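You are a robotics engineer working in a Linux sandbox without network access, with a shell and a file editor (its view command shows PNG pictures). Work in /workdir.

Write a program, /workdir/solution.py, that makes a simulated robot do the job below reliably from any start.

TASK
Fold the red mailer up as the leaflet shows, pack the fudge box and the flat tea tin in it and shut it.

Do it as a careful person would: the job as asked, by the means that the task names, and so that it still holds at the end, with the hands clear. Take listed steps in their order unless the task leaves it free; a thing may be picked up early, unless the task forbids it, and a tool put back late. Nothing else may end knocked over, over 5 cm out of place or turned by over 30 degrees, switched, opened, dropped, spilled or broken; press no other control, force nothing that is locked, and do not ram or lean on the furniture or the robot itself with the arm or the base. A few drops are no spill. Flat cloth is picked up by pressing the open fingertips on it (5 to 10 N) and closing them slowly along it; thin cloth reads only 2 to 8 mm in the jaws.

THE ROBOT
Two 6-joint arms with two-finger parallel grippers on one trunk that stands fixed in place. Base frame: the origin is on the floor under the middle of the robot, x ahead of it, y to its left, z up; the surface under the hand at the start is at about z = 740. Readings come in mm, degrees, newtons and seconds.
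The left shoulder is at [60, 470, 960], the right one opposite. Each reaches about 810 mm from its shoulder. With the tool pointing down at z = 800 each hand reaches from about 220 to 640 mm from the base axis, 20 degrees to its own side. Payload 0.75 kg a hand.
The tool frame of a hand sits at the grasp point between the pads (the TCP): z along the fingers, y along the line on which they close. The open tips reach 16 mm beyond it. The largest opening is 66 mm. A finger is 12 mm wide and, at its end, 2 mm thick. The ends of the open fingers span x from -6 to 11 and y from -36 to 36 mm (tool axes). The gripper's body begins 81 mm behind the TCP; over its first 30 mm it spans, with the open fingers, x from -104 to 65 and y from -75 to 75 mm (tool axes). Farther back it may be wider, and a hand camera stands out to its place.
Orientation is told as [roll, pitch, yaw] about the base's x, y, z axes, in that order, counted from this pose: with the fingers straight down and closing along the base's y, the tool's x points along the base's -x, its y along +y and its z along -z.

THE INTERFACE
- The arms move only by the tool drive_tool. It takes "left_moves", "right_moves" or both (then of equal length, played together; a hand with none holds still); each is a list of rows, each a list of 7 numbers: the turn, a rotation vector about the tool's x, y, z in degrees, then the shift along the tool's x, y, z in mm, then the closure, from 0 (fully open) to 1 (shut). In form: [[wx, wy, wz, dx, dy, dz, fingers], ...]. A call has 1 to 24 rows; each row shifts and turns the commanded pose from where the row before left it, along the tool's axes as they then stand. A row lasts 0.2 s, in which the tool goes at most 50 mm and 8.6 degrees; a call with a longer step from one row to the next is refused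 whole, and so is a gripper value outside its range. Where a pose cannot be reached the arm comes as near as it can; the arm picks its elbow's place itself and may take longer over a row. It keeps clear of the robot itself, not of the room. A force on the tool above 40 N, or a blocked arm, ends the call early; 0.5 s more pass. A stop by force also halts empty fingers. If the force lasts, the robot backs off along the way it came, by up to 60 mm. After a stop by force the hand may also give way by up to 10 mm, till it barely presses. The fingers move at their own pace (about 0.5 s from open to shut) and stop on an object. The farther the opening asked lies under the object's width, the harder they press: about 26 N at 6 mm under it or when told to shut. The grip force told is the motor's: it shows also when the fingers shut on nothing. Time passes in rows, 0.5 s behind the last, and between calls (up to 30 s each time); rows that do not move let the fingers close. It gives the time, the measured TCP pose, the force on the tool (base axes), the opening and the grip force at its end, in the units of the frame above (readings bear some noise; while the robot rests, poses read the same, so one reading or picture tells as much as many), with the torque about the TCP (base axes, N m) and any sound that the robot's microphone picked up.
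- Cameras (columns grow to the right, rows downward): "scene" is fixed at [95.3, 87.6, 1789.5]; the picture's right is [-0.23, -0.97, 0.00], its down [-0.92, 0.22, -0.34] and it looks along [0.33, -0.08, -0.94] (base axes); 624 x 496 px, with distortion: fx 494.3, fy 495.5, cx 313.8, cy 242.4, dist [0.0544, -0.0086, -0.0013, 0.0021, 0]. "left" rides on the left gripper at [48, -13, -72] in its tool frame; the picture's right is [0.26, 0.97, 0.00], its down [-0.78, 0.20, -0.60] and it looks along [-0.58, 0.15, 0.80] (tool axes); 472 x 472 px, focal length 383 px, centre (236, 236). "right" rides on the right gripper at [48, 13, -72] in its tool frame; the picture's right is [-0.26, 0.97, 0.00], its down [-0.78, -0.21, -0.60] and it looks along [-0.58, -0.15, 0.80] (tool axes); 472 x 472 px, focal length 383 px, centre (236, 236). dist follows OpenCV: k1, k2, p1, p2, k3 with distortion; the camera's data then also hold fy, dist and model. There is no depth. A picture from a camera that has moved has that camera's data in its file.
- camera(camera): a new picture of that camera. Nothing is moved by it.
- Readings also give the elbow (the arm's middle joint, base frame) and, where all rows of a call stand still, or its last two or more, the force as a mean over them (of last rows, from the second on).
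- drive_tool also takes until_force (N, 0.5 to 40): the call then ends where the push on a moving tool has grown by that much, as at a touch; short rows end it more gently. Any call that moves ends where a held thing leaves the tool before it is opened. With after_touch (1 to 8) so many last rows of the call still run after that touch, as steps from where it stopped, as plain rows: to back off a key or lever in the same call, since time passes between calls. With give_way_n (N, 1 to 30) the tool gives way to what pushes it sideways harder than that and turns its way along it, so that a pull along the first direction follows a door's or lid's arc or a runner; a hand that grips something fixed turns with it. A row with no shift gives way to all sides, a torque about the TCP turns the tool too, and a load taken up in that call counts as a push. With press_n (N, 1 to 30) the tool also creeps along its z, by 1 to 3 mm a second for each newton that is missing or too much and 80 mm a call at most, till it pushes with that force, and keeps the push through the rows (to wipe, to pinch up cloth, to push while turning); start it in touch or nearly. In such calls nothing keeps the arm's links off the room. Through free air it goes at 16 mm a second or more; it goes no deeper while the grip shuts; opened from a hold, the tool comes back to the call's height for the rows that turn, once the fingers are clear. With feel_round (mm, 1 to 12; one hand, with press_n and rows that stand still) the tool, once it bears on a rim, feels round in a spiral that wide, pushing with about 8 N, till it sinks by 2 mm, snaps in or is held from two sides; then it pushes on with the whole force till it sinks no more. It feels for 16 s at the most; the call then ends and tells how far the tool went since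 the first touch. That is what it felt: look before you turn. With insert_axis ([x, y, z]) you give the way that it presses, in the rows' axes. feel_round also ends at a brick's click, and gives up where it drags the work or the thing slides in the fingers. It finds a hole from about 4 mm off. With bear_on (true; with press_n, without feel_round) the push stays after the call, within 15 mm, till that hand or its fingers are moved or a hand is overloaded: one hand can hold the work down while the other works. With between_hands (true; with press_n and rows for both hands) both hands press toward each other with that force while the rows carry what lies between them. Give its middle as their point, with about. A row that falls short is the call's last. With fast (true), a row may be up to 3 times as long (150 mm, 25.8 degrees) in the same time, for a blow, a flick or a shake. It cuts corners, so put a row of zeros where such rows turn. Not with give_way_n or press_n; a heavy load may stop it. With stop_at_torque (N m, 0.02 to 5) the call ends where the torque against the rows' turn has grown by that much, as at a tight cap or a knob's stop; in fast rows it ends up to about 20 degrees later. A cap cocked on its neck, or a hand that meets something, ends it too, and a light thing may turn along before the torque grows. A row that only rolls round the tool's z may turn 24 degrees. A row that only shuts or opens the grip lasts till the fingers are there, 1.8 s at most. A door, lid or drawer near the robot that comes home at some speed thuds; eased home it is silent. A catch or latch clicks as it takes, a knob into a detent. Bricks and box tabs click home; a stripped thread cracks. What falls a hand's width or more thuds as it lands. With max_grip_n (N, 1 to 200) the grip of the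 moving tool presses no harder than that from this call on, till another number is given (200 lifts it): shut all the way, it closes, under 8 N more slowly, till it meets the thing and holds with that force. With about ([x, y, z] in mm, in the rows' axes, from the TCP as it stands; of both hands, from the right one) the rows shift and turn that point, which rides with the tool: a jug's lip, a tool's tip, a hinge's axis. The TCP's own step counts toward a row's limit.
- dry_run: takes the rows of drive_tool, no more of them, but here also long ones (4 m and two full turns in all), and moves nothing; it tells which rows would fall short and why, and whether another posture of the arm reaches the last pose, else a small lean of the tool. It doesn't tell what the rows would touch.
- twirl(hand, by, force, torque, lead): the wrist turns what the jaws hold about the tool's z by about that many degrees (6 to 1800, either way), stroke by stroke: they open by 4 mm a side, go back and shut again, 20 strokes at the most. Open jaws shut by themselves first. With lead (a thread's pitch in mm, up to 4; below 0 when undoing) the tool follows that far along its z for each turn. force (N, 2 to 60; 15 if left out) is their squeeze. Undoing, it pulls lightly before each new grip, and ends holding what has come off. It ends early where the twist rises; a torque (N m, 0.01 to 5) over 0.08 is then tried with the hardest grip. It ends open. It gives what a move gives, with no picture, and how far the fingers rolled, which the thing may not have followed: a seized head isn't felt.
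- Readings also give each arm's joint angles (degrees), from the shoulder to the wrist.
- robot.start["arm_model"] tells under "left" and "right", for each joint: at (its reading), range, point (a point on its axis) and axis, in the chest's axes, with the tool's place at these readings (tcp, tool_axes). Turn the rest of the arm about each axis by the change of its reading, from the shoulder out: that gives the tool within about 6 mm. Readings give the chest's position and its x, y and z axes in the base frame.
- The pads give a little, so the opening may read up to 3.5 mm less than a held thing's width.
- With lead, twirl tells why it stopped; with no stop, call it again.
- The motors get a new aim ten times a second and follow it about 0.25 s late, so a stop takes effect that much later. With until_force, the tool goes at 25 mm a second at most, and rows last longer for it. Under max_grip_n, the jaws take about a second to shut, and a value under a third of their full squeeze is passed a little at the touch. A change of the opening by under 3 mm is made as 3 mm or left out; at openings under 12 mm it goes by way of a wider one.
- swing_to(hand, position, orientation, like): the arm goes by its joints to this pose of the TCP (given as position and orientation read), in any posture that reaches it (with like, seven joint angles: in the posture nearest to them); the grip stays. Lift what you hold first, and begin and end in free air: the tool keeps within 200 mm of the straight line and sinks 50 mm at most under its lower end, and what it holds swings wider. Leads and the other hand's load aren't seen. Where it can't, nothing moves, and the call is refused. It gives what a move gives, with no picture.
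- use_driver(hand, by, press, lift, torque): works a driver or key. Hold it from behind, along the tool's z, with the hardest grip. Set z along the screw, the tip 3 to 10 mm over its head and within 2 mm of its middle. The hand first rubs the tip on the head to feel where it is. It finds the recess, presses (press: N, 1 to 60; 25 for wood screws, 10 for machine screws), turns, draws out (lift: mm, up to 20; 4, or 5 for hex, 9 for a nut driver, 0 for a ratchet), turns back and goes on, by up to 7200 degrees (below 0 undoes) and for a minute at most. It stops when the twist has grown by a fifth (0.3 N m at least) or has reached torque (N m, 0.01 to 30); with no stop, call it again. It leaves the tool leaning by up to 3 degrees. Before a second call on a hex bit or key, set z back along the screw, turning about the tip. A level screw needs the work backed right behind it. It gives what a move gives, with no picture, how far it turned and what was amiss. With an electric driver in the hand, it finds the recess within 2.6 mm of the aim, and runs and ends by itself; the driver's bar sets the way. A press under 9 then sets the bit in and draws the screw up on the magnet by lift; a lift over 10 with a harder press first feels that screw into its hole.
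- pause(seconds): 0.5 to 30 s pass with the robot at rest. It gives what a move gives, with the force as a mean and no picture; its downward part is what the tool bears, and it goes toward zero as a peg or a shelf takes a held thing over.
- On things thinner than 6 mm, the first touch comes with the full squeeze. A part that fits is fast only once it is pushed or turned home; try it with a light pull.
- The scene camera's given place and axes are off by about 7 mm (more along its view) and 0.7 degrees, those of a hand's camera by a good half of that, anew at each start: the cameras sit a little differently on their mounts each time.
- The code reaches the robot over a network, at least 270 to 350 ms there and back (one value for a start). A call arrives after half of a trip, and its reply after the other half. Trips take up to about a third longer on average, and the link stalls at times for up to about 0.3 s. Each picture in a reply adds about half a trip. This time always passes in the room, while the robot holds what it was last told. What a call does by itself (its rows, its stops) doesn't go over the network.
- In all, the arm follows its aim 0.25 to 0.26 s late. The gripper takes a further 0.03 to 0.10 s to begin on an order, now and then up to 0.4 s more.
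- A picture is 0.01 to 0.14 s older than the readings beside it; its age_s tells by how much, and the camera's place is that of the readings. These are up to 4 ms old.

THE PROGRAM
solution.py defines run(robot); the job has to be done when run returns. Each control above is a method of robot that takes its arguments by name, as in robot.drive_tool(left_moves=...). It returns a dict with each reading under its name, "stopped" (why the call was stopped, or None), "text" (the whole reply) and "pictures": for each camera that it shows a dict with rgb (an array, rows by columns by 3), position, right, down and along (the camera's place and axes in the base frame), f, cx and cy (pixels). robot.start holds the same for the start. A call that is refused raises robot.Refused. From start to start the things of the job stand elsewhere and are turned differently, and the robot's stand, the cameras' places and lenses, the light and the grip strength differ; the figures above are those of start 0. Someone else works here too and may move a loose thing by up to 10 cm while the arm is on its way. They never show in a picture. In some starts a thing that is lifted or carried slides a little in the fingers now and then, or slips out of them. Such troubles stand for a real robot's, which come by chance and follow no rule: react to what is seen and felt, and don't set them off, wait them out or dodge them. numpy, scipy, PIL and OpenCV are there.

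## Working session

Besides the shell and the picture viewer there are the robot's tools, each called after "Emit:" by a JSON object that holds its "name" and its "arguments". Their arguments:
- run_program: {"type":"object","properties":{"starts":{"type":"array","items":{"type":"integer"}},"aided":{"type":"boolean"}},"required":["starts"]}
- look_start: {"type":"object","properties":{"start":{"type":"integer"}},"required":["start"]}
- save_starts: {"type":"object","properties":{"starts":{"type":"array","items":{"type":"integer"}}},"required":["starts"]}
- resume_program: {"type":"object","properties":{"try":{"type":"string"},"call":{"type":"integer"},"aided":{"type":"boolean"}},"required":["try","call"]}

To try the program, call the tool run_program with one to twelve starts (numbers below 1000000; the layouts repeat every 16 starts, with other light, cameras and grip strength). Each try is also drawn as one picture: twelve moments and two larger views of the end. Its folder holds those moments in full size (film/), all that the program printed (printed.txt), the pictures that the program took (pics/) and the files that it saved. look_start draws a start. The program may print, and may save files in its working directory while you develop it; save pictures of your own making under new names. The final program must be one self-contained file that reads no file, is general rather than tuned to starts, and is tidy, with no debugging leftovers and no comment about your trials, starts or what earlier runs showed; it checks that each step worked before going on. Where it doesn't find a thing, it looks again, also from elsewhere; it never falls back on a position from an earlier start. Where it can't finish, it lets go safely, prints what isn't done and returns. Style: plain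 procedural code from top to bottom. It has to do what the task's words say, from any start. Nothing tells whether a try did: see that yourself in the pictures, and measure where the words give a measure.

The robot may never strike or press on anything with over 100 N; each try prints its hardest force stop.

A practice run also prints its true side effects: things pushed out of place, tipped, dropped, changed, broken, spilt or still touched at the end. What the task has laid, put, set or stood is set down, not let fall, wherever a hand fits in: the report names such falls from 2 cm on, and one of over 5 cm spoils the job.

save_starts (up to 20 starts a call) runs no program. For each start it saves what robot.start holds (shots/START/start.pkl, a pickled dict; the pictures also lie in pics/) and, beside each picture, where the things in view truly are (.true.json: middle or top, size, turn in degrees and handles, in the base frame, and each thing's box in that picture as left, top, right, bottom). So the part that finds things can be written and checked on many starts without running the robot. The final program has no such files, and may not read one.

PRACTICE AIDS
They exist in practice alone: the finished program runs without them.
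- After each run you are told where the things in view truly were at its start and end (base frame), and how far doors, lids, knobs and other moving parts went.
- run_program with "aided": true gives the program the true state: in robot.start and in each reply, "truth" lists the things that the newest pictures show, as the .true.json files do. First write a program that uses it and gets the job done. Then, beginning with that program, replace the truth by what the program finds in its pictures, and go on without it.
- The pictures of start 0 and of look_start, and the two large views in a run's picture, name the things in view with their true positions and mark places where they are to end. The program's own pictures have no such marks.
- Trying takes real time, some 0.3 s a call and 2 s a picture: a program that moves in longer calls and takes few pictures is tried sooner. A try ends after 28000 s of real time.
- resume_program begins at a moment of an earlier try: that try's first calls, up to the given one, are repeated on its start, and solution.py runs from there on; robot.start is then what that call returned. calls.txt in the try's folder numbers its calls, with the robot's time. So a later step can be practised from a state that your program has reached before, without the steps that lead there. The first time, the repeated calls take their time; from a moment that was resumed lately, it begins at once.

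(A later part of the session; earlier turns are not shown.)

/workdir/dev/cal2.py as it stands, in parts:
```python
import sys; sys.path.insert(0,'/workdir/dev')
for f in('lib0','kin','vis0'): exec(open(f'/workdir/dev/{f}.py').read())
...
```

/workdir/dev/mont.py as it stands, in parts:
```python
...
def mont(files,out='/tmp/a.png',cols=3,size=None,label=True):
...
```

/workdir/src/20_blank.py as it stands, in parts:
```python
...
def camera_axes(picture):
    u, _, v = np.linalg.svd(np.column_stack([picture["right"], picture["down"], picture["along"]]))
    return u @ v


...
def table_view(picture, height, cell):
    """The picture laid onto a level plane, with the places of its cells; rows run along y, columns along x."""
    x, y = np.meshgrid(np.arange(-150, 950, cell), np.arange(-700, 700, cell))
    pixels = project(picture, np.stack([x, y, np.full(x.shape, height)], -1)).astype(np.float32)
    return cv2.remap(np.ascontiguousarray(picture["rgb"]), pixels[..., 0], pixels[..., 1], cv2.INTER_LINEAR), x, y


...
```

```bash
cd /workdir && cat src/20_blank.py src/30_model.py src/40_acts.py
```

```text
# ---------------------------------------------------------------- pictures

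def camera_axes(picture):
    u, _, v = np.linalg.svd(np.column_stack([picture["right"], picture["down"], picture["along"]]))
    return u @ v


def look(robot, name):
    """A new picture, with the camera's place and axes as calibrated."""
    picture = dict(robot.camera(camera=name)["pictures"][name], name=name)
    if name == "scene":
        picture["place"], picture["axes"] = STATE.get("scene", (picture["position"], camera_axes(picture)))
    else:
        p, axes = true_pose(name)
        picture.update(place=p + axes @ STATE[name]["lens"], axes=axes @ STATE[name]["view"], joints=read_joints(name))
    return picture


def project(picture, points):
    d = (np.asarray(points, float) - picture["place"]) @ picture["axes"]
    depth = np.maximum(d[..., 2], 1.0)
    x, y = d[..., 0] / depth, d[..., 1] / depth
    if "dist" in picture:
        k1, k2, p1, p2, k3 = picture["dist"]
        r = x * x + y * y
        gain = 1 + r * (k1 + r * (k2 + r * k3))
        x, y = x * gain + 2 * p1 * x * y + p2 * (r + 2 * x * x), y * gain + p1 * (r + 2 * y * y) + 2 * p2 * x * y
    return np.stack([picture["cx"] + picture["f"] * x, picture["cy"] + picture.get("fy", picture["f"]) * y], -1)


def sight_lines(picture, pixels):
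    """Directions to pixels, in the camera's own axes."""
    if not len(pixels):
        return np.zeros((0, 3))
    matrix = np.array([[picture["f"], 0, picture["cx"]], [0, picture.get("fy", picture["f"]), picture["cy"]], [0, 0, 1]])
    xy = cv2.undistortPoints(np.array(pixels, float).reshape(-1, 1, 2), matrix, np.array(picture.get("dist", np.zeros(5))))
    return np.c_[xy[:, 0], np.ones(len(xy))]


def on_level(place, axes, lines, height):
    """Where lines of sight meet a level plane, and how far away that is."""
    w = lines @ axes.T
    reach = (height - place[2]) / np.minimum(w[:, 2], -0.05)
    return place + reach[:, None] * w, reach


def sample(image, pixels):
    return map_coordinates(image, [pixels[..., 1], pixels[..., 0]], order=1, mode="nearest")


def redness(rgb):
    """How red each pixel is, whatever the light, and how bright."""
    a = gaussian_filter(rgb.astype(np.float32), (0.7, 0.7, 0))
    return (a[..., 0] - a[..., 1]) / (a.sum(-1) + 30), a.mean(-1)


def mask_edge(mask, shortest, step):
    """Pixels on the border of a mask, with their outward normals."""
    contours, _ = cv2.findContours(mask, cv2.RETR_LIST, cv2.CHAIN_APPROX_NONE)
    points = np.vstack([c[:, 0] for c in contours if len(c) > shortest] + [np.zeros((0, 2))])[::step]
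    points = points[np.all((points > 6) & (points < np.array(mask.shape[::-1]) - 7), axis=1)]
    down, right = np.gradient(gaussian_filter(mask.astype(np.float32), 2))
    normals = -np.c_[sample(right, points), sample(down, points)]
    return points, normals / (np.linalg.norm(normals, axis=1)[:, None] + 1e-9)


def sharpen(image, points, normals):
    """Moves edge pixels to where the image falls most steeply along their normals."""
    t = np.arange(-3, 3.01, 0.25)
    fall = np.maximum(-np.diff(sample(image, points[:, None] + t[:, None] * normals[:, None]), axis=1), 0) ** 2
    return points + normals * ((fall * (t[1:] - 0.125)).sum(1) / (fall.sum(1) + 1e-9))[:, None]


def red_edge(picture, step=3):
    """Lines of sight to where red card borders on the table."""
    rgb = picture["rgb"]
    red, bright = redness(rgb)
    mask = cv2.morphologyEx((red > 0.2).astype(np.uint8), cv2.MORPH_OPEN, np.ones((3, 3)))
    points, normals = mask_edge(mask, 25, step)
    outside = points + (4 if picture["name"] == "scene" else 8) * normals
    good = (sample(bright, outside) > 0.75 * sample(bright, points - 4 * normals)) & (sample(red, outside) < 0.17)
    excess = gaussian_filter(rgb[..., 0].astype(np.float32) - rgb[..., 1], 0.7)
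    return sight_lines(picture, sharpen(excess, points[good], normals[good]))


# ---------------------------------------------------------------- the flat blank
# The mailer's own frame has its origin under the middle of the base, x along
# the base's long side and y towards the lid.

CARD = 3.0
HALF_OUTLINE = np.array(
    [(10 * sin(a), -109.8 + 10 * cos(a)) for a in range(0, 91, 18)]
    + [(85, -109.8), (85, -107.5), (108, -105.9), (131.8, -91.8), (131.8, -56), (129, -54.5), (86, -54.5), (86, -53),
       (146.5, -53), (146.5, -48.5), (153, -48.5), (208.7, -45.6), (208.7, 45.6), (153, 48.5), (146.5, 48.5),
       (146.5, 53), (86, 53), (86, 54.5), (129, 54.5), (131.8, 56), (131.8, 91.8), (108, 105.9), (85, 107.5),
       (85, 109.8), (77.3, 109.8), (77.3, 112), (90, 115.3), (100.8, 122.3), (112.6, 134.4), (125.6, 153.8),
       (125.6, 185.3), (77.3, 202.3), (77.3, 209), (72.2, 209)]
    + [(51.2 + 21 * cos(a), 240 + 21 * sin(a)) for a in range(0, 91, 18)])
OUTLINE = np.vstack([HALF_OUTLINE, HALF_OUTLINE[::-1] * [-1, 1]])


def distance_map():
    """Signed distance from the blank's outline, in quarter millimetre cells."""
    inside = np.zeros((480 * 4, 560 * 4), np.uint8)
    slots = [np.array([(79, -11), (83.8, -11), (83.8, 11), (79, 11)]) * [s, 1] for s in (1, -1)]
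    for polygon, value in ((OUTLINE, 1), (slots[0], 0), (slots[1], 0)):
        cv2.fillPoly(inside, [np.round((polygon + [280, 170]) * 64).astype(np.int32)], value, shift=4)
    return (cv2.distanceTransform(1 - inside, cv2.DIST_L2, 0) - cv2.distanceTransform(inside, cv2.DIST_L2, 0)) / 4


OUTLINE_DISTANCE = distance_map()


def to_room(points, box=None):
    x, y, yaw = STATE["box"] if box is None else box
    return np.asarray(points, float) @ rot_z(yaw).T + [x, y, TABLE]


def to_box(points, box=None):
    x, y, yaw = STATE["box"] if box is None else box
    return (np.asarray(points, float) - [x, y, TABLE]) @ rot_z(yaw)


def outline_misfit(box, place, axes, lines):
    """How far edge points lie off the flat blank's outline, in about pixels."""
    points, reach = on_level(place, axes, lines, TABLE + CARD)
    return sample(OUTLINE_DISTANCE, (to_box(points, box)[:, :2] + [280, 170]) * 4) * 380 / reach


def table_view(picture, height, cell):
    """The picture laid onto a level plane, with the places of its cells; rows run along y, columns along x."""
    x, y = np.meshgrid(np.arange(-150, 950, cell), np.arange(-700, 700, cell))
    pixels = project(picture, np.stack([x, y, np.full(x.shape, height)], -1)).astype(np.float32)
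    return cv2.remap(np.ascontiguousarray(picture["rgb"]), pixels[..., 0], pixels[..., 1], cv2.INTER_LINEAR), x, y


def find_blank(picture):
    """Place and turn of the flat blank in a scene picture, or None."""
    view, x, y = table_view(picture, TABLE + CARD, 4.0)
    red, _ = redness(view)
    wood = (view[..., 0].astype(float) > 1.25 * view[..., 2] + 8) & (red < 0.17)
    evidence = ((red > 0.2) * 1.0 - wood).astype(np.float32)
    best = (0.0, None)
    for yaw in range(-180, 180, 4):
        shape = np.zeros((141, 141), np.float32)
        cv2.fillPoly(shape, [np.round((OUTLINE @ rot_z(yaw)[:2, :2].T / 4 + 70) * 16).astype(np.int32)], 1, shift=4)
        _, score, _, (column, row) = cv2.minMaxLoc(cv2.matchTemplate(evidence, shape, cv2.TM_CCORR))
        if score / shape.sum() > best[0]:
            best = score / shape.sum(), np.array([x[0, column + 70], y[row + 70, 0], yaw], float)
    if best[0] < 0.45:
        return None
    lines = red_edge(picture, 1)
    return fit(lambda box: outline_misfit(box, picture["place"], picture["axes"], lines), best[1], [20, 20, 10], [2, 0.4])


# ---------------------------------------------------------------- calibration

HAND_CORNERS = np.array([[3, 36, 16], [3, -36, 16], [0, 75, -81], [0, -75, -81], [-104, 25, -85], [-104, -25, -85],
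                         [65, 0, -85]])


def finger_edge(pictures):
    """Pixels on the border of the hand's own open fingers, which stay put in all of its pictures."""
    image = gaussian_filter(np.percentile([p["rgb"][..., 0] for p in pictures], 80, axis=0).astype(np.float32), 0.7)
    mask = cv2.morphologyEx((image < 0.55 * np.median(image[60:300, 150:320])).astype(np.uint8), cv2.MORPH_OPEN,
                            np.ones((3, 3)))
    points, normals = mask_edge(mask, 300, 3)
    near_tips = points[:, 1] < 330
    return sharpen(-image, points[near_tips], normals[near_tips])


def finger_misfit(picture, lens, view, pixels):
    misfit = np.full(len(pixels), 1e3)
    for s in (1, -1):
        corners = np.array([[26, 55.5 * s, -44], [8.1, 34.1 * s, 16], [8.1, 33.1 * s, 16], [-2.1, 33.1 * s, 16],
                            [-20, 38 * s, -44]])
        seen = project(dict(picture, place=lens, axes=view), corners)
        for a, b in zip(seen, seen[1:]):
            off = pixels - a - np.clip((pixels - a) @ (b - a) / ((b - a) @ (b - a)), 0, 1)[:, None] * (b - a)
            signed = np.linalg.norm(off, axis=1) * np.sign(s * (off @ [(b - a)[1], -(b - a)[0]]))
            misfit = np.where(np.abs(signed) < np.abs(misfit), signed, misfit)
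    return misfit


def in_free_air(hand, line, floor):
    """Whether a hand stays above `floor`, off the robot's platform and short of the leaflet along a joint path."""
    for q in line:
        p, axes = forward(hand, q)
        corners = p + HAND_CORNERS @ axes.T
        if corners[:, 2].min() < floor or corners[:, 0].max() > 570 or np.any((corners[:, 0] < 215) & (corners[:, 2] < 870)):
            return False
    return True


def calibration_postures(hand, count):
    """Postures, as unlike each other as can be, from which a hand's camera sees much of the blank."""
    dice, postures = np.random.default_rng(0), []
    for _ in range(4000):
        target = to_room([dice.uniform(-90, 90), dice.uniform(-30, 130), 0])
        out, lean = unit((target - shoulder(hand)) * [1, 1, 0]), dice.uniform(0, 55)
        axes = frame(rot_z(dice.uniform(-70, 70)) @ out * sin(lean) - cos(lean) * UP, rot_z(dice.uniform(-100, 100)) @ -out)
        gaze = axes @ STATE[hand]["view"] @ unit([0, -0.2, 1])
        q = inverse(hand, target - gaze * dice.uniform(250, 380) - axes @ STATE[hand]["lens"], axes)
        if gaze[2] < -0.78 and within_limits(q, 8) and q[4] > 15 and abs(q[3]) < 80 and q[2] > 40 and in_free_air(hand, [q], 820):
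            postures.append(q)
    chosen, scale = postures[:1], np.array([10, 12, 15, 25, 15, 60])
    while len(chosen) < count:
        chosen.append(max(postures, key=lambda q: min(np.linalg.norm((q - c) / scale) for c in chosen)))
    order = [STATE[hand]["want"]]
    while chosen:
        chosen.sort(key=lambda q: -np.abs(q - order[-1]).max())
        q = chosen.pop()
        if in_free_air(hand, joint_line(hand, order[-1], q), 790):
            order.append(q)
    return order[1:]


def fit_calibration(scene, views, box):
    """Joint offsets, camera mounts and the blank's place that make all pictures agree; and the misfit left."""
    edges = {hand: [red_edge(p, 8) for p in views[hand]] for hand in SIDE}
    fingers = {hand: finger_edge(views[hand]) for hand in SIDE}
    scene_lines = red_edge(scene, 2)
    scene_lines = scene_lines[np.abs(outline_misfit(box, scene["place"], scene["axes"], scene_lines)) < 3]
    spread = np.r_[np.tile([0.7, 0.4, 0.4, 3, 2, 3, 6, 6, 6, 0.4, 0.4, 0.4], 2), 7, 7, 12, 0.8, 0.8, 0.8, 50, 50, 10]

    def unpack(x):
        arms = {hand: dict(offset=v[:6], lens=STATE[hand]["lens"] + v[6:9], view=turn(v[9:]) @ STATE[hand]["view"])
                for hand, v in zip(SIDE, x[:24].reshape(2, 12))}
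        return arms, (scene["place"] + x[24:27], turn(x[27:30]) @ scene["axes"]), box + x[30:]

    def misfits(x):
        arms, camera, blank = unpack(x)
        parts = [2 * outline_misfit(blank, *camera, scene_lines)]
        for hand, arm in arms.items():
            parts.append(finger_misfit(views[hand][0], arm["lens"], arm["view"], fingers[hand]))
            for picture, lines in zip(views[hand], edges[hand]):
                p, axes = forward(hand, picture["joints"] + arm["offset"])
                parts.append(outline_misfit(blank, p + axes @ arm["lens"], axes @ arm["view"], lines))
        return parts

    x = fit(lambda x: np.concatenate(misfits(x)), np.zeros(len(spread)), spread, [15, 6, 2, 0.7], 6)
    return unpack(x), [np.median(np.abs(part)) for part in misfits(x) if len(part) > 15]


def locate_blank(robot):
    for _ in range(3):
        scene = look(robot, "scene")
        box = find_blank(scene)
        if box is not None:
            STATE["box"] = box
            return scene
    raise Failed("the flat mailer is not to be seen")


def calibrate(robot):
    """Uses the flat blank as a target to find where the joints and cameras truly are."""
    for _ in range(4):
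        scene, views = locate_blank(robot), {hand: [] for hand in SIDE}
        box = STATE["box"]
        for hand in SIDE:
            for q in calibration_postures(hand, 7):
                swing_joints(robot, {hand: [q]}, gap=66.0)
                views[hand].append(look(robot, hand))
            swing_joints(robot, {hand: [PARKED]})
        locate_blank(robot)
        if np.abs(wrap(STATE["box"] - box)).max() < 1:
            (arms, camera, box), misfit = fit_calibration(scene, views, box)
            if np.percentile(misfit, 80) < 1.3:
                STATE.update(scene=camera, box=box)
                for hand in SIDE:
                    STATE[hand].update(arms[hand], want=STATE[hand]["want"] + arms[hand]["offset"])
                return
    raise Failed("the hands' pictures of the flat mailer do not agree with each other")


# ---------------------------------------------------------------- the mailer's panels

END = {"left": -1, "right": 1}  # the end of the base, along its x, that each hand works on


def mirrored(half):
    return half + [(-x, y) for x, y in half[::-1]]


def panel_table():
    """For each panel: the panel that it hangs on, the way out from that, the crease's place and the outline."""
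    ear = [(85, 54.5), (129, 54.5), (131.8, 56), (131.8, 91.8), (108, 105.9), (85, 107.5)]
    wing = [(77.3, 112), (90, 115.3), (100.8, 122.3), (112.6, 134.4), (125.6, 153.8), (125.6, 185.3), (77.3, 202.3)]
    tuck = [(72.2, 209)] + [(51.2 + 21 * cos(a), 240 + 21 * sin(a)) for a in (0, 30, 60, 90)]
    table = {"base": (None, (0, 0), 0, mirrored([(88, -51.5), (88, 51.5)])),
             "front": ("base", (0, -1), 51.5, mirrored([(85, -51.5), (85, -109.8), (10, -109.8), (6, -101.5)])),
             "back": ("base", (0, 1), 51.5, mirrored([(85, 51.5), (85, 110)])),
             "lid": ("back", (0, 1), 110, mirrored([(77.3, 110), (77.3, 209)])),
             "tuck": ("lid", (0, 1), 209, mirrored(tuck))}
    for side, s in END.items():
        for name, parent, outline in (
                ("front ear", "front", [(x, -y) for x, y in ear]), ("back ear", "back", ear), ("wing", "lid", wing),
                ("outer", "base", [(88, -53), (146.5, -53), (146.5, 53), (88, 53)]),
                ("top", side + " outer", [(146.5, -48.5), (153, -48.5), (153, 48.5), (146.5, 48.5)]),
                ("inner", side + " top", [(153, -48.5), (208.7, -45.6), (208.7, 45.6), (153, 48.5)])):
            table[f"{side} {name}"] = parent, (s, 0), outline[0][0], [(s * x, y) for x, y in outline]
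    return {name: (parent, np.array([*out, 0.0]), crease, np.array([(x, y, CARD / 2) for x, y in outline]))
            for name, (parent, out, crease, outline) in table.items()}


PANELS = panel_table()


def panel_poses(folds):
    """Axes and origin that take each panel from the flat blank to where the folds put it."""
    poses = {"base": (np.eye(3), np.zeros(3))}
    for name, (parent, out, crease, _) in list(PANELS.items())[1:]:
        angle, pivot = folds.get(name, 0.0), out * crease + UP * CARD / 2
        bend = rot_x(out[1] * angle) if out[1] else rot_y(-out[0] * angle)
        axes, origin = poses[parent]
        poses[name] = axes @ bend, origin + axes @ (pivot - bend @ pivot)
    return poses


# ---------------------------------------------------------------- working on the mailer

def along_box(v):
    return rot_z(STATE["box"][2]) @ np.array(v, float)


def tool(fingers, x):
    """Tool axes from directions in the mailer's frame."""
    return frame(along_box(fingers), along_box(x))


def spot(point, axes, at=TIP, gap=None, push=(0, 0, 0)):
    """A station in the mailer's frame."""
    return station(to_room(point), axes, at, gap, along_box(push))


def tip_place(hand, at=TIP):
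    return to_box(true_point(hand, at))


def crease(name, angle, folds=None):
    """A panel's crease at its middle, the way out along the panel, and the way that its inner face looks."""
    _, out, place, _ = PANELS[name]
    axes, origin = panel_poses({**(folds or {}), name: angle})[name]
    return origin + axes @ (out * place + UP * CARD / 2), axes @ out, axes @ UP


def swing_over(robot, hand, point, axes, gap=0.0, at=TIP):
    swing_joints(robot, {hand: [inverse(hand, to_room(point) - axes @ at, axes, STATE[hand]["want"])]}, gap=gap)


def lowest_corner(axes):
    """The corner of the shut fingertips that touches a level surface first."""
    return TIP - np.sign(axes[2]) * [5, 1.5, 0] * np.minimum(1, np.abs(axes[2]) * 20)


def hold_down(robot, hand, x, y, axes, height=CARD, force=6.0):
    at = lowest_corner(axes)
    move(robot, {hand: [spot([x, y, height + 12], axes, at, gap=0.0)]}, step=15, rest=0)
    return move(robot, {hand: [spot([x, y, height], axes, at), spot([x, y, height], axes, at, push=(0, 0, -force))]}, step=4)


def lift_off(robot, hand, by=40.0):
    p, axes = wanted_pose(hand)
    here = true_point(hand)
    return move(robot, {hand: [station(here, axes), station(here + 8 * UP, axes), station(here + by * UP, axes)]}, step=12)


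def finger_tip(axes, side, gap):
    """The inner edge of the tip of that open finger which lies towards `side`."""
    return TIP + [0, np.sign(axes[:, 1] @ along_box(side)) * gap / 2, 0]


def prise_up(robot, hand, name, length, beside, top=75.0, x=(0, -1, 0)):
    """Butts an upright fingertip against the edge of a flat panel and lets friction take the panel up."""
    pivot, out, _ = crease(name, 0)
    axes = tool(-UP - 0.12 * out, x)
    at = finger_tip(axes, out, 56)
    edge = (pivot + beside + out * length) * [1, 1, 0]
    swing_over(robot, hand, edge + 6 * out + 45 * UP, axes, 56.0, at)
    move(robot, {hand: [spot(edge + 6 * out + 8 * UP, axes, at)]}, step=15, rest=0)
    move(robot, {hand: [spot(edge + 4 * out, axes, at, push=-2 * UP), spot(edge, axes, at, push=-8 * out - 2 * UP)]}, step=3)
    say("edge", hand, at)
    pivot = pivot + beside + out * np.clip((tip_place(hand, at) - edge) @ out, -4, 1)
    route = []
    for angle in np.arange(7.5, top + 1, 7.5):
        _, way, face = crease(name, angle)
        route.append(spot(pivot + way * length - face, axes, at, push=-8 * cos(angle) * out - 5 * sin(angle) * UP))
    move(robot, {hand: route}, step=7, rest=0)
    say("top", hand, at)
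    return move(robot, {hand: [spot(pivot + way * (length + 14), axes, at)]}, step=6)
```

```bash
cd /workdir && cat dev/harness.py dev/b.sh dev/geo.py dev/e10.py; cat dev/mont.py
```

```text
import pickle, os, traceback
np.set_printoptions(linewidth=220, suppress=True, precision=1)
DEV = dict(n=0, truth=None, log=[], parts={})
SHORT = {'front wall':'F','back wall':'B','lid':'LID','tuck flap':'TUCK'}
for _s in ('left','right'):
    for _a,_b in (('front ear','fe'),('back ear','be'),('outer wall','out'),('wall top','top'),('inner wall','in'),('lid wing','wing')): SHORT[_s+' '+_a]=_s[0].upper()+_b
class Spy:
    def __init__(s, r): s.r=r; s.start=r.start; s.Refused=r.Refused; DEV['truth']=r.start.get('truth')
    def __getattr__(s, name):
        def call(**k):
            r=getattr(s.r,name)(**k); DEV['n']+=1
            if r.get('truth') is not None: DEV['truth']=r['truth']
            if r.get('stopped'): print('   !!',DEV['n'],r['stopped'][:150])
            odd={a:b for a,b in r.items() if not a.startswith(('left','right','chest')) and a not in('stopped','text','clock','truth','pictures','taken')}
            odd.pop('stops so far',0); odd={a:b for a,b in odd.items() if not a.startswith('stopped')}
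            if odd: print('   ##',DEV['n'],odd)
            return r
        return call
def angles():
    t=DEV['truth'] or []; o={SHORT[a['name'][11:]]:a['now'] for a in t if 'now' in a}
    DEV['parts'].update(o)
    m=[(a['centre'],a['yaw'],a['tilt']) for a in t if a['name']=='red mailer']
    return ' '.join(f'{k}={v:.0f}' for k,v in sorted(o.items()) if abs(v)>=2)+(' box %.0f %.0f %.0f yaw %.0f tilt %.0f'%(*m[0][0],m[0][1],m[0][2]) if m else '')
def say(tag='',hands=(),at=TIP):
    s=''
    for h in ([hands] if isinstance(hands,str) else hands):
        p,ax=wanted_pose(h); s+=f' {h[0]}:{to_box(true_point(h,at))} e{(true_point(h,at)-p-ax@at)@rot_z(STATE["box"][2])} F{np.round(force_on(h)@rot_z(STATE["box"][2]))}'
    print(f'[{DEV["n"]}] {tag}{s} | {angles()}')
def snap(robot,cam,name):
    p=look(robot,cam); cv2.imwrite(f'{name}.png',p['rgb'][...,::-1]); pickle.dump((p,DEV['truth'],{k:v for k,v in STATE.items()}),open(name+'.pic','wb')); return p
def checkpoint(name):
    print('CHECKPOINT',name,'call',DEV['n'],'clock',STATE['reply'].get('clock')); pickle.dump((STATE,DEV['n'],DEV['truth']),open(name+'.ck','wb'))
def restore(path):
    s,DEV['n'],DEV['truth']=pickle.load(open('/workdir/runs/'+path+'.ck','rb')); STATE.update(s)
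def run(robot):
    try: main(Spy(robot))
    except Exception: print(traceback.format_exc()[-900:])
def bx(v): return rot_z(STATE['box'][2])@np.array(v,float)
def stn(p,ax,**k):
    if 'push' in k: k['push']=bx(k['push'])
    return station(to_room(p),ax,**k)
def goto(robot,h,p,ax,gap=0.0,at=TIP):
    swing_joints(robot,{h:[inverse(h,to_room(p)-ax@at,ax,STATE[h]['want'])]},gap=gap)
def hyst(robot,h):
    q0=STATE[h]['want'].copy(); out=[]
    for w in [1,.6,.2,-.2,-.5,-.8,-1.1,-1.4,-1.8,-1.2,-.6,0,.5,.8,1.1,1.4,1.8,-1,1,-1]:
        STATE[h]['way']=np.full(6,float(w)); send(robot,{h:[(*aim_for(h),1.0)]*2}); print(w,np.round((true_joints(h)-q0)/FRICTION,1))
    STATE[h]['way']=-np.ones(6)
PIV={'front wall':(0,-51.5),'back wall':(0,51.5),'left outer wall':(-88,0),'right outer wall':(88,0)}
def tbox():
    t=DEV['truth']; m=[a for a in t if a['name']=='red mailer']
    if not m: return None
    A=[(0,0)];B=[m[0]['centre'][:2]]
    for a in t:
        if a['name'][11:] in PIV: A.append(PIV[a['name'][11:]]); B.append(a['pivot'][:2])
    A=np.array(A,float);B=np.array(B,float)
    return fit(lambda b:(A@rot_z(b[2])[:2,:2].T+b[:2]-B).ravel(),[*m[0]['centre'][:2],m[0]['yaw']],[5,5,.5],[1],3)
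def track():
    b=tbox()
    if b is None: return
    if 'gauge' not in STATE: STATE['gauge']=STATE['box']-b
    STATE['box']=b+STATE['gauge']
#!/bin/bash
cd /workdir; cat src/*.py dev/harness.py "$@" > solution.py; python3 -m py_compile solution.py && echo built
"""offline geometry checks"""
import glob
exec(''.join(open(f).read() for f in sorted(glob.glob('/workdir/src/*.py'))))
np.set_printoptions(linewidth=220, suppress=True, precision=1)
from scipy.spatial import ConvexHull, cKDTree
def boxpts(x,y,z): return np.array([[a,b,c] for a in x for b in y for c in z],float)
def hand_parts(hand,gap):
    P={}
    for s in (1,-1):
        g=gap/2
        P['f+' if s>0 else 'f-']=np.array([[x,s*(g+y),z] for x,y,z in [(-2,0,16),(8,0,16),(-2,1.5,16),(8,1.5,16),(-24,4,-50),(30,4,-50),(-24,26,-50),(28,26,-50),(-24,4,-81),(20,4,-81),(-24,28,-81),(20,28,-81)]])
    P['rail']=boxpts((-25,15),(-75,75),(-81,-111)); P['motor']=boxpts((-30,30),(-37,37),(-111,-200))
    P['d405']=boxpts((-104,-65),(-25,25),(-85,-140)); P['mount']=boxpts((-70,-25),(-15,15),(-120,-145))
    c=-13*SIDE[hand]; P['cam']=boxpts((38,65),(c-14,c+14),(-72,-105))
    return P
_cache={}
def surf(V,n=250):
    k=V.round(1).tobytes()
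    if k not in _cache:
        H=ConvexHull(V); r=np.random.default_rng(0); T=V[H.simplices]
        a=np.linalg.norm(np.cross(T[:,1]-T[:,0],T[:,2]-T[:,0]),axis=1); i=r.choice(len(T),n,p=a/a.sum()); w=r.dirichlet([.5,.5,.5],n)
        _cache[k]=(np.vstack([V,(T[i]*w[:,:,None]).sum(1)]),H.equations)
    return _cache[k]
def hand_cloud(hand,q,gap):
    p,ax,pts,_=chain(hand,q); o={k:p+surf(V)[0]@ax.T for k,V in hand_parts(hand,gap).items()}
    t=np.linspace(0,1,12)[:,None]; line=pts[2]*(1-t)+pts[3]*t
    o['arm']=np.vstack([line+d*30 for d in np.vstack([np.eye(3),-np.eye(3)])]); return o
def panel_cloud(folds):
    o={}
    for n,(ax,org) in panel_poses(folds).items():
        V=PANELS[n][3]; lo,hi=V.min(0),V.max(0); g=np.array([[x,y,1.5] for x in np.arange(lo[0],hi[0],4) for y in np.arange(lo[1],hi[1],4)])
        g=g[[cv2.pointPolygonTest(V[:,:2].astype(np.float32),(float(a),float(b)),False)>=0 for a,b,_ in g]]
        e=np.vstack([a+(b-a)*np.linspace(0,1,15)[:,None] for a,b in zip(V,np.roll(V,1,0))])
        o[n]=to_room(np.vstack([g,e])@ax.T+org)
    return o
def check(tag,poses,folds=None,near=3):
    """poses: hand -> (point in box frame, axes (room), at, gap)"""
    out=tag; cl={}
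    for h,(pt,ax,at,gap) in poses.items():
        p=to_room(pt)-ax@np.array(at,float); q=inverse(h,p,ax,STATE.get(h,{}).get('want',np.array([40,20,90,0,60,0])))
        if q is None: out+=f' {h} UNREACH'; continue
        STATE.setdefault(h,{})['want']=q; cl[h]=hand_cloud(h,q,gap)
        low=min((v[:,2].min()-TABLE,k) for k,v in cl[h].items() if k[0]!='f')
        A=np.vstack(list(cl[h].values())); plat=np.maximum(A[:,0]-PLAT[0],A[:,2]-PLAT[1]).min()
        out+=f' | {h[0]} q{q.round(0)}{"" if within_limits(q) else " LIMIT"} low {low[0]:.0f}({low[1]}) plat {plat:.0f} xmax {A[:,0].max():.0f}'
        if folds is not None:
            for n,C in panel_cloud(folds).items():
                L=(C-p)@ax
                for k,V in hand_parts(h,gap).items():
                    E=surf(V)[1]; d=(L@E[:,:3].T+E[:,3]).max(1).min()-1.5
                    if d<(near if k[0]!='f' else -1.5): out+=f' [{k}~{n} {d:.0f}]'
    if len(cl)==2:
        d=min((cKDTree(a).query(b)[0].min(),ka,kb) for ka,a in cl['left'].items() for kb,b in cl['right'].items()); out+=f' || hands {d[0]:.0f} {d[1]}/{d[2]}'
    print(out)
PLAT=(190,833)
def bx(v): return rot_z(STATE['box'][2])@np.array(v,float)
def ear_grip(s,B,E,deep=10,r=33,sq=0,gap=None):
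    phi=np.interp(B,[0,80,110,168],[5,32,32,15])
    name=('right' if s>0 else 'left')+' back ear'
    piv,out,face=crease(name,E,{'back':B}); hp,up,_=crease('back',B)
    u=out*cos(phi)+up*sin(phi); xx=out*sin(phi)-up*cos(phi)
    return spot(hp+[s*85,0,0]+up*r+out*deep,tool(-u,xx),gap=gap,push=-sq*up)
def main(robot):
    restore('009_start13/cal'); track()
    L=tool([.45,.15,-1],[0,-1,0]); R=tool([-.15,0.1,-1],[0,-1,0])
    swing_over(robot,'left',[-40,76,70],L)
    hold_down(robot,'left',-40,76,L,force=9); say('hold','left'); track(); look(robot,'right')
    prise_up(robot,'right','right back ear',46.8,[0,76,0],82.5); say('free','right')
    lift_off(robot,'left',60); track()
    E=DEV['parts']['Rbe']
    g=ear_grip(1,0,E,gap=24.); pre=dict(g,point=g['point']-g['axes'][:,2]*55)
    lift_off(robot,'right',70)
    swing_to(robot,'right',inverse('right',pre['point']+[0,0,70]-pre['axes']@TIP,pre['axes'],[30,50,85,-116,-54,141])); print(read_joints('right'),STATE['right']['want'])
    move(robot,{'right':[pre]},step=12,swing=8); say('pre','right'); snap(robot,'right','pre')
    move(robot,{'right':[g]},step=6); say('around','right')
    move(robot,{'right':[dict(g,gap=0.)]},step=2,rest=3); say('grip','right'); print(opening('right'),STATE['reply']['right_grasp_force']); snap(robot,'right','grip')
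    checkpoint('grip')
    Es=lambda B: np.interp(B,[0,90,168],[E,0,-40])
    b0=0
    for B in (30,60,90,110,130,150,168):
        move(robot,{'right':[ear_grip(1,b,Es(b),sq=8) for b in np.linspace(b0,B,5)[1:]]},step=4); say(f'wall {B} {Es(B):.0f}','right'); b0=B
        if B==90: snap(robot,'scene','s90'); checkpoint('up')
    move(robot,{'right':[ear_grip(1,b,Es(b),sq=4) for b in np.linspace(168,90,9)[1:]]},step=5); say(f'back','right')
    g=ear_grip(1,90,0,gap=24.)
    move(robot,{'right':[g,dict(g,point=g['point']-g['axes'][:,2]*70)]},step=6); say(f'free','right')
    snap(robot,'scene','s2'); checkpoint('end')
import sys,cv2,numpy as np,os
def mont(files,out='/tmp/a.png',cols=3,size=None,label=True):
    ims=[]
    for f in files:
        im=cv2.imread(f) if isinstance(f,str) else f.copy()
        if size: im=cv2.resize(im,(size,int(size*im.shape[0]/im.shape[1])),interpolation=cv2.INTER_AREA)
        if label and isinstance(f,str): cv2.putText(im,os.path.basename(f)[:-4],(3,14),0,0.5,(0,255,255),1)
        ims.append(im)
    h=max(i.shape[0] for i in ims); w=max(i.shape[1] for i in ims); rows=-(-len(ims)//cols)
    W=np.zeros((rows*h,cols*w,3),np.uint8)
    for k,i in enumerate(ims): W[k//cols*h:k//cols*h+i.shape[0],k%cols*w:k%cols*w+i.shape[1]]=i
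    cv2.imwrite(out,W)
if __name__=='__main__':
    mont(sys.argv[3:],cols=int(sys.argv[1]),size=int(sys.argv[2]) or None)
```

View /workdir/start0/pics/000_scene.png

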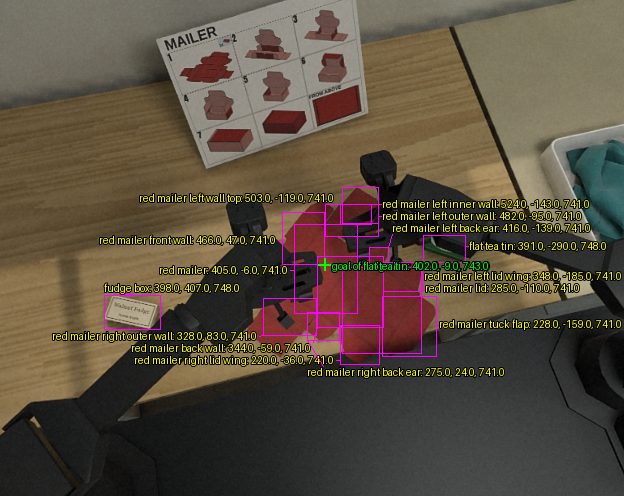

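```bash
cd /workdir && ls runs runs/017_start13 runs/017_start13/film pics shots/13 shots/13/pics; python3 -c "
import json
t=json.load(open('shots/13/pics/000_scene.true.json'))
for a in (t if isinstance(t,list) else t.get('things',t)): print(a)
"
```

```text
pics:

runs:
002_start1
003_start1
004_start13
005_start13
006_start13
007_start13
008_start13
008_start4
009_start13
010_start13
011_start13
012_start13
013_start13
014_start13
015_start13
016_start13
017_start13

runs/017_start13:
calls.txt
end.ck
film
film.png
grip.ck
grip.pic
grip.png
pics
pre.pic
pre.png
printed.txt
s2.pic
s2.png
s90.pic
s90.png
solution.py
up.ck

runs/017_start13/film:
00_84s.png
01_86s.png
02_92s.png
03_101s.png
04_108s.png
05_116s.png
06_131s.png
07_137s.png
08_145s.png
09_153s.png
10_154s.png
11_154s.png

shots/13:
pics
start.pkl

shots/13/pics:
000_left.json
000_left.png
000_left.true.json
000_right.json
000_right.png
000_right.true.json
000_scene.json
000_scene.png
000_scene.true.json
{'name': 'red mailer', 'centre': [330.0, -1.0, 741.0], 'size': [176.0, 103.0, 3.0], 'yaw': -79.0, 'tilt': 0, 'foot_top_z': [740.0, 743.0], 'box': [312, 222, 394, 289]}
{'name': 'fudge box', 'centre': [269.0, 352.0, 748.0], 'size': [100.0, 52.0, 17.0], 'yaw': 148.0, 'tilt': 0, 'foot_top_z': [740.0, 757.0], 'box': [202, 175, 248, 210]}
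{'name': 'red mailer inside', 'top': [334.0, 0.0, 743.0], 'size': [132.0, 76.0], 'yaw': -79.0}
{'name': 'flat tea tin', 'centre': [351.0, -321.0, 748.0], 'size': [90.0, 54.0, 17.0], 'yaw': 112.0, 'tilt': 0, 'foot_top_z': [740.0, 757.0]}
{'name': 'red mailer left back ear', 'centre': [387.0, 120.0, 741.0], 'handles': [[380.0, 136.0, 741.0]], 'moves': 'turns', 'axis': [0.98, 0.19, 0.0], 'pivot': [394.0, 98.0, 741.0], 'now': 0.0, 'shut_open': [90.0, 0.0], 'box': [315, 200, 340, 221]}
{'name': 'red mailer left lid wing', 'centre': [468.0, 126.0, 741.0], 'handles': [[474.0, 148.0, 741.0]], 'moves': 'turns', 'axis': [0.98, 0.19, 0.0], 'pivot': [470.0, 105.0, 741.0], 'now': 0.0, 'shut_open': [90.0, 0.0], 'box': [333, 169, 358, 202]}
{'name': 'red mailer left inner wall', 'centre': [295.0, 177.0, 741.0], 'handles': [[291.0, 197.0, 741.0]], 'moves': 'turns', 'axis': [0.98, 0.19, 0.0], 'pivot': [301.0, 149.0, 741.0], 'now': -0.0, 'shut_open': [90.0, 0.0], 'box': [270, 204, 306, 247]}
{'name': 'red mailer right outer wall', 'centre': [353.0, -116.0, 741.0], 'moves': 'turns', 'axis': [-0.98, -0.19, 0.0], 'pivot': [348.0, -88.0, 741.0], 'now': -0.0, 'shut_open': [90.0, 0.0], 'box': [377, 251, 413, 300]}
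{'name': 'red mailer left wall top', 'centre': [301.0, 146.0, 741.0], 'moves': 'turns', 'axis': [0.98, 0.19, 0.0], 'pivot': [302.0, 143.0, 741.0], 'now': -0.0, 'shut_open': [90.0, 0.0], 'box': [290, 213, 308, 248]}
{'name': 'red mailer right wall top', 'centre': [360.0, -148.0, 741.0], 'moves': 'turns', 'axis': [-0.98, -0.19, 0.0], 'pivot': [359.0, -144.0, 741.0], 'now': -0.0, 'shut_open': [90.0, 0.0], 'box': [399, 264, 416, 297]}
{'name': 'red mailer right front ear', 'centre': [274.0, -122.0, 741.0], 'handles': [[281.0, -138.0, 741.0]], 'moves': 'turns', 'axis': [-0.98, -0.19, 0.0], 'pivot': [267.0, -100.0, 741.0], 'now': -0.0, 'shut_open': [90.0, 0.0], 'box': [366, 290, 391, 313]}
{'name': 'red mailer right inner wall', 'centre': [366.0, -179.0, 741.0], 'handles': [[370.0, -199.0, 741.0]], 'moves': 'turns', 'axis': [-0.98, -0.19, 0.0], 'pivot': [360.0, -151.0, 741.0], 'now': -0.0, 'shut_open': [90.0, 0.0], 'box': [403, 267, 426, 307]}
{'name': 'red mailer left outer wall', 'centre': [308.0, 114.0, 741.0], 'moves': 'turns', 'axis': [0.98, 0.19, 0.0], 'pivot': [313.0, 86.0, 741.0], 'now': -0.0, 'shut_open': [90.0, 0.0], 'box': [291, 212, 329, 259]}
{'name': 'red mailer right back ear', 'centre': [429.0, -91.0, 741.0], 'handles': [[428.0, -108.0, 741.0]], 'moves': 'turns', 'axis': [-0.98, -0.19, 0.0], 'pivot': [427.0, -68.0, 741.0], 'now': 0.0, 'shut_open': [90.0, 0.0], 'box': [393, 231, 416, 254]}
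{'name': 'red mailer front wall', 'centre': [252.0, -17.0, 741.0], 'moves': 'turns', 'axis': [-0.19, 0.98, 0.0], 'pivot': [280.0, -11.0, 741.0], 'now': 0.0, 'shut_open': [90.0, 0.0], 'box': [303, 260, 376, 310]}
{'name': 'red mailer back wall', 'centre': [410.0, 15.0, 741.0], 'moves': 'turns', 'axis': [0.19, -0.98, 0.0], 'pivot': [381.0, 9.0, 741.0], 'now': -0.0, 'shut_open': [90.0, 0.0], 'box': [331, 202, 402, 250]}
```

```bash
cd /workdir && python3 -c "
import json
for s in range(16):
    o={}
    for c in ('scene','left','right'):
        t=json.load(open(f'shots/{s}/pics/000_{c}.true.json'))
        for a in t:
            if 'now' not in a and 'inside' not in a['name']: o[a['name']]=(a.get('centre',a.get('top'))[:2],a.get('yaw'))
    print(s,o)
"; python3 dev/mont.py 3 416 runs/017_start13/s2.png runs/017_start13/grip.png shots/6/pics/000_scene.png shots/2/pics/000_scene.png shots/7/pics/000_scene.png shots/11/pics/000_scene.png
```

```text
Traceback (most recent call last):
  File "<string>", line 8, in <module>
    if 'now' not in a and 'inside' not in a['name']: o[a['name']]=(a.get('centre',a.get('top'))[:2],a.get('yaw'))
                                          ~^^^^^^^^
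TypeError: string indices must be integers, not 'str'
```

View /tmp/a.png

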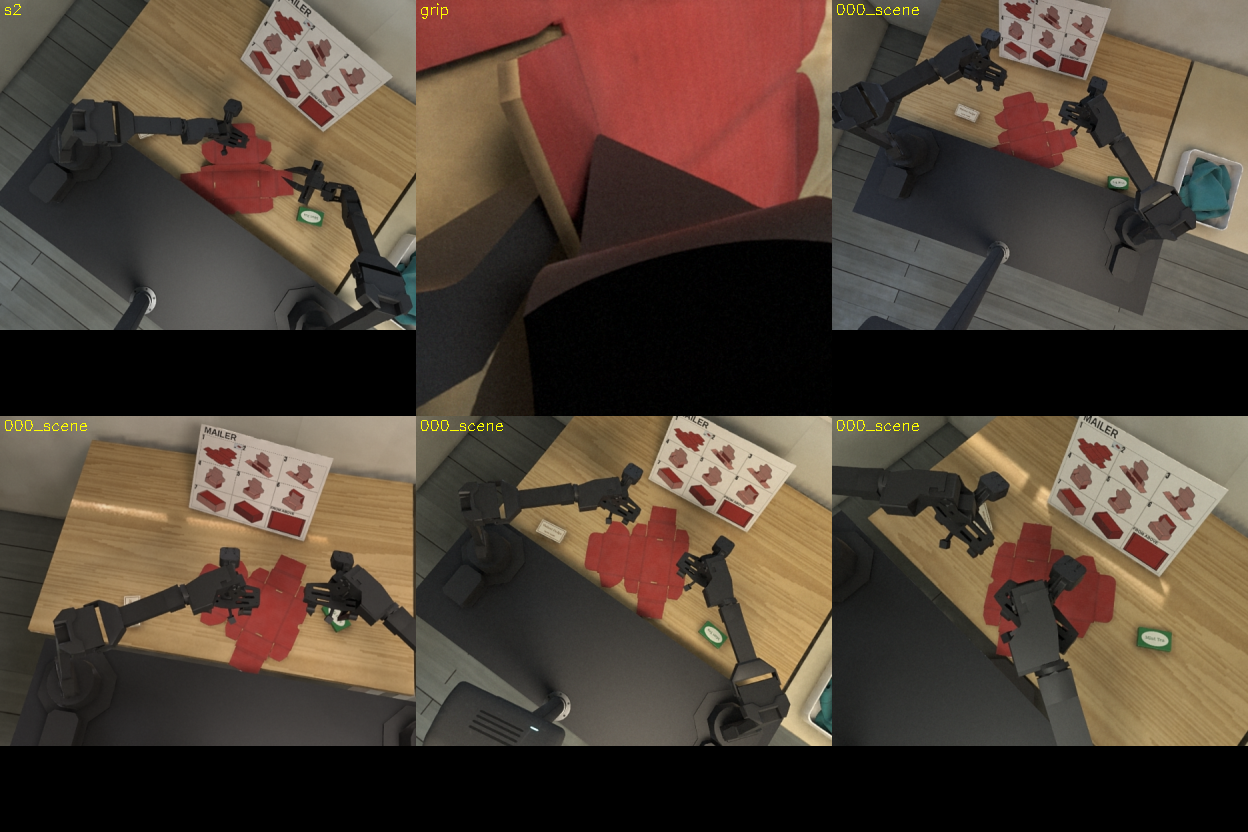

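```bash
cd /workdir && python3 -c "
import json
for s in range(16):
    o={}
    for c in ('scene','left','right'):
        t=json.load(open(f'shots/{s}/pics/000_{c}.true.json'))
        if isinstance(t,dict): t=t['things']
        for a in t:
            if 'now' not in a and 'inside' not in a['name']: o[a['name'][:5]]=(*map(int,a.get('centre',a.get('top'))[:2]),int(a.get('yaw')))
    print(s,o)
"
cat > /tmp/tv.py <<'E'
exec(open('/workdir/dev/geo.py').read())
import pickle,sys
sys.path.insert(0,'/workdir/dev'); from mont import mont
ims=[]
for s in range(16):
    st=pickle.load(open(f'/workdir/shots/{s}/start.pkl','rb')); p=dict(st['pictures']['scene'],name='scene'); p['place']=p['position']; p['axes']=camera_axes(p)
    v,x,y=table_view(p,740,3.5); v=v[:,50:265]; x=x[:,50:265]
    v=np.ascontiguousarray(v.transpose(1,0,2)[::-1,::-1,::-1])
    for X in (150,200,600,650): r=int(214-(X-x[0,0])/3.5); v[r,::4]=(0,255,0)
    for Y in (-400,0,400): c=int(399-(Y+700)/3.5); v[::4,c]=(0,255,0)
    cv2.putText(v,str(s),(3,14),0,.5,(0,255,255)); ims.append(v)
mont(ims,cols=4)
E
python3 /tmp/tv.py
```

```text
0 {'red m': (405, -6, 131), 'fudge': (398, 407, -116), 'flat ': (391, -290, 57)}
1 {'red m': (337, 51, -102), 'fudge': (276, 298, -10), 'flat ': (333, -232, 34)}
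2 {'red m': (398, -40, -17), 'fudge': (325, 394, 12), 'flat ': (418, -250, 36)}
3 {'red m': (381, 89, -154), 'fudge': (421, 300, -4), 'flat ': (393, -224, 11)}
4 {'red m': (342, 28, -88), 'fudge': (315, 317, 43), 'flat ': (387, -285, -154)}
5 {'red m': (357, 87, -74), 'fudge': (500, 326, 103), 'flat ': (343, -228, -18)}
6 {'red m': (243, 26, -56), 'fudge': (300, 352, -93), 'flat ': (224, -394, 105)}
7 {'red m': (391, 13, 27), 'fudge': (254, 391, -82), 'flat ': (283, -297, 84)}
8 {'red m': (331, 123, -105), 'fudge': (254, 383, 62), 'flat ': (335, -294, 162)}
9 {'red m': (385, -31, -52), 'fudge': (361, 351, 135), 'flat ': (343, -423, -158)}
10 {'red m': (366, -89, -137), 'fudge': (296, 330, -81), 'flat ': (267, -403, 108)}
11 {'red m': (398, 80, -146), 'fudge': (460, 338, 59), 'flat ': (528, -287, -57)}
12 {'red m': (372, -49, -102), 'fudge': (351, 414, 106), 'flat ': (360, -397, 118)}
13 {'red m': (330, -1, -79), 'fudge': (269, 352, 148), 'flat ': (351, -321, 112)}
14 {'red m': (375, 67, -101), 'fudge': (428, 331, 9), 'flat ': (418, -258, -52)}
15 {'red m': (369, -40, -163), 'fudge': (386, 332, -158), 'flat ': (349, -436, -16)}
```

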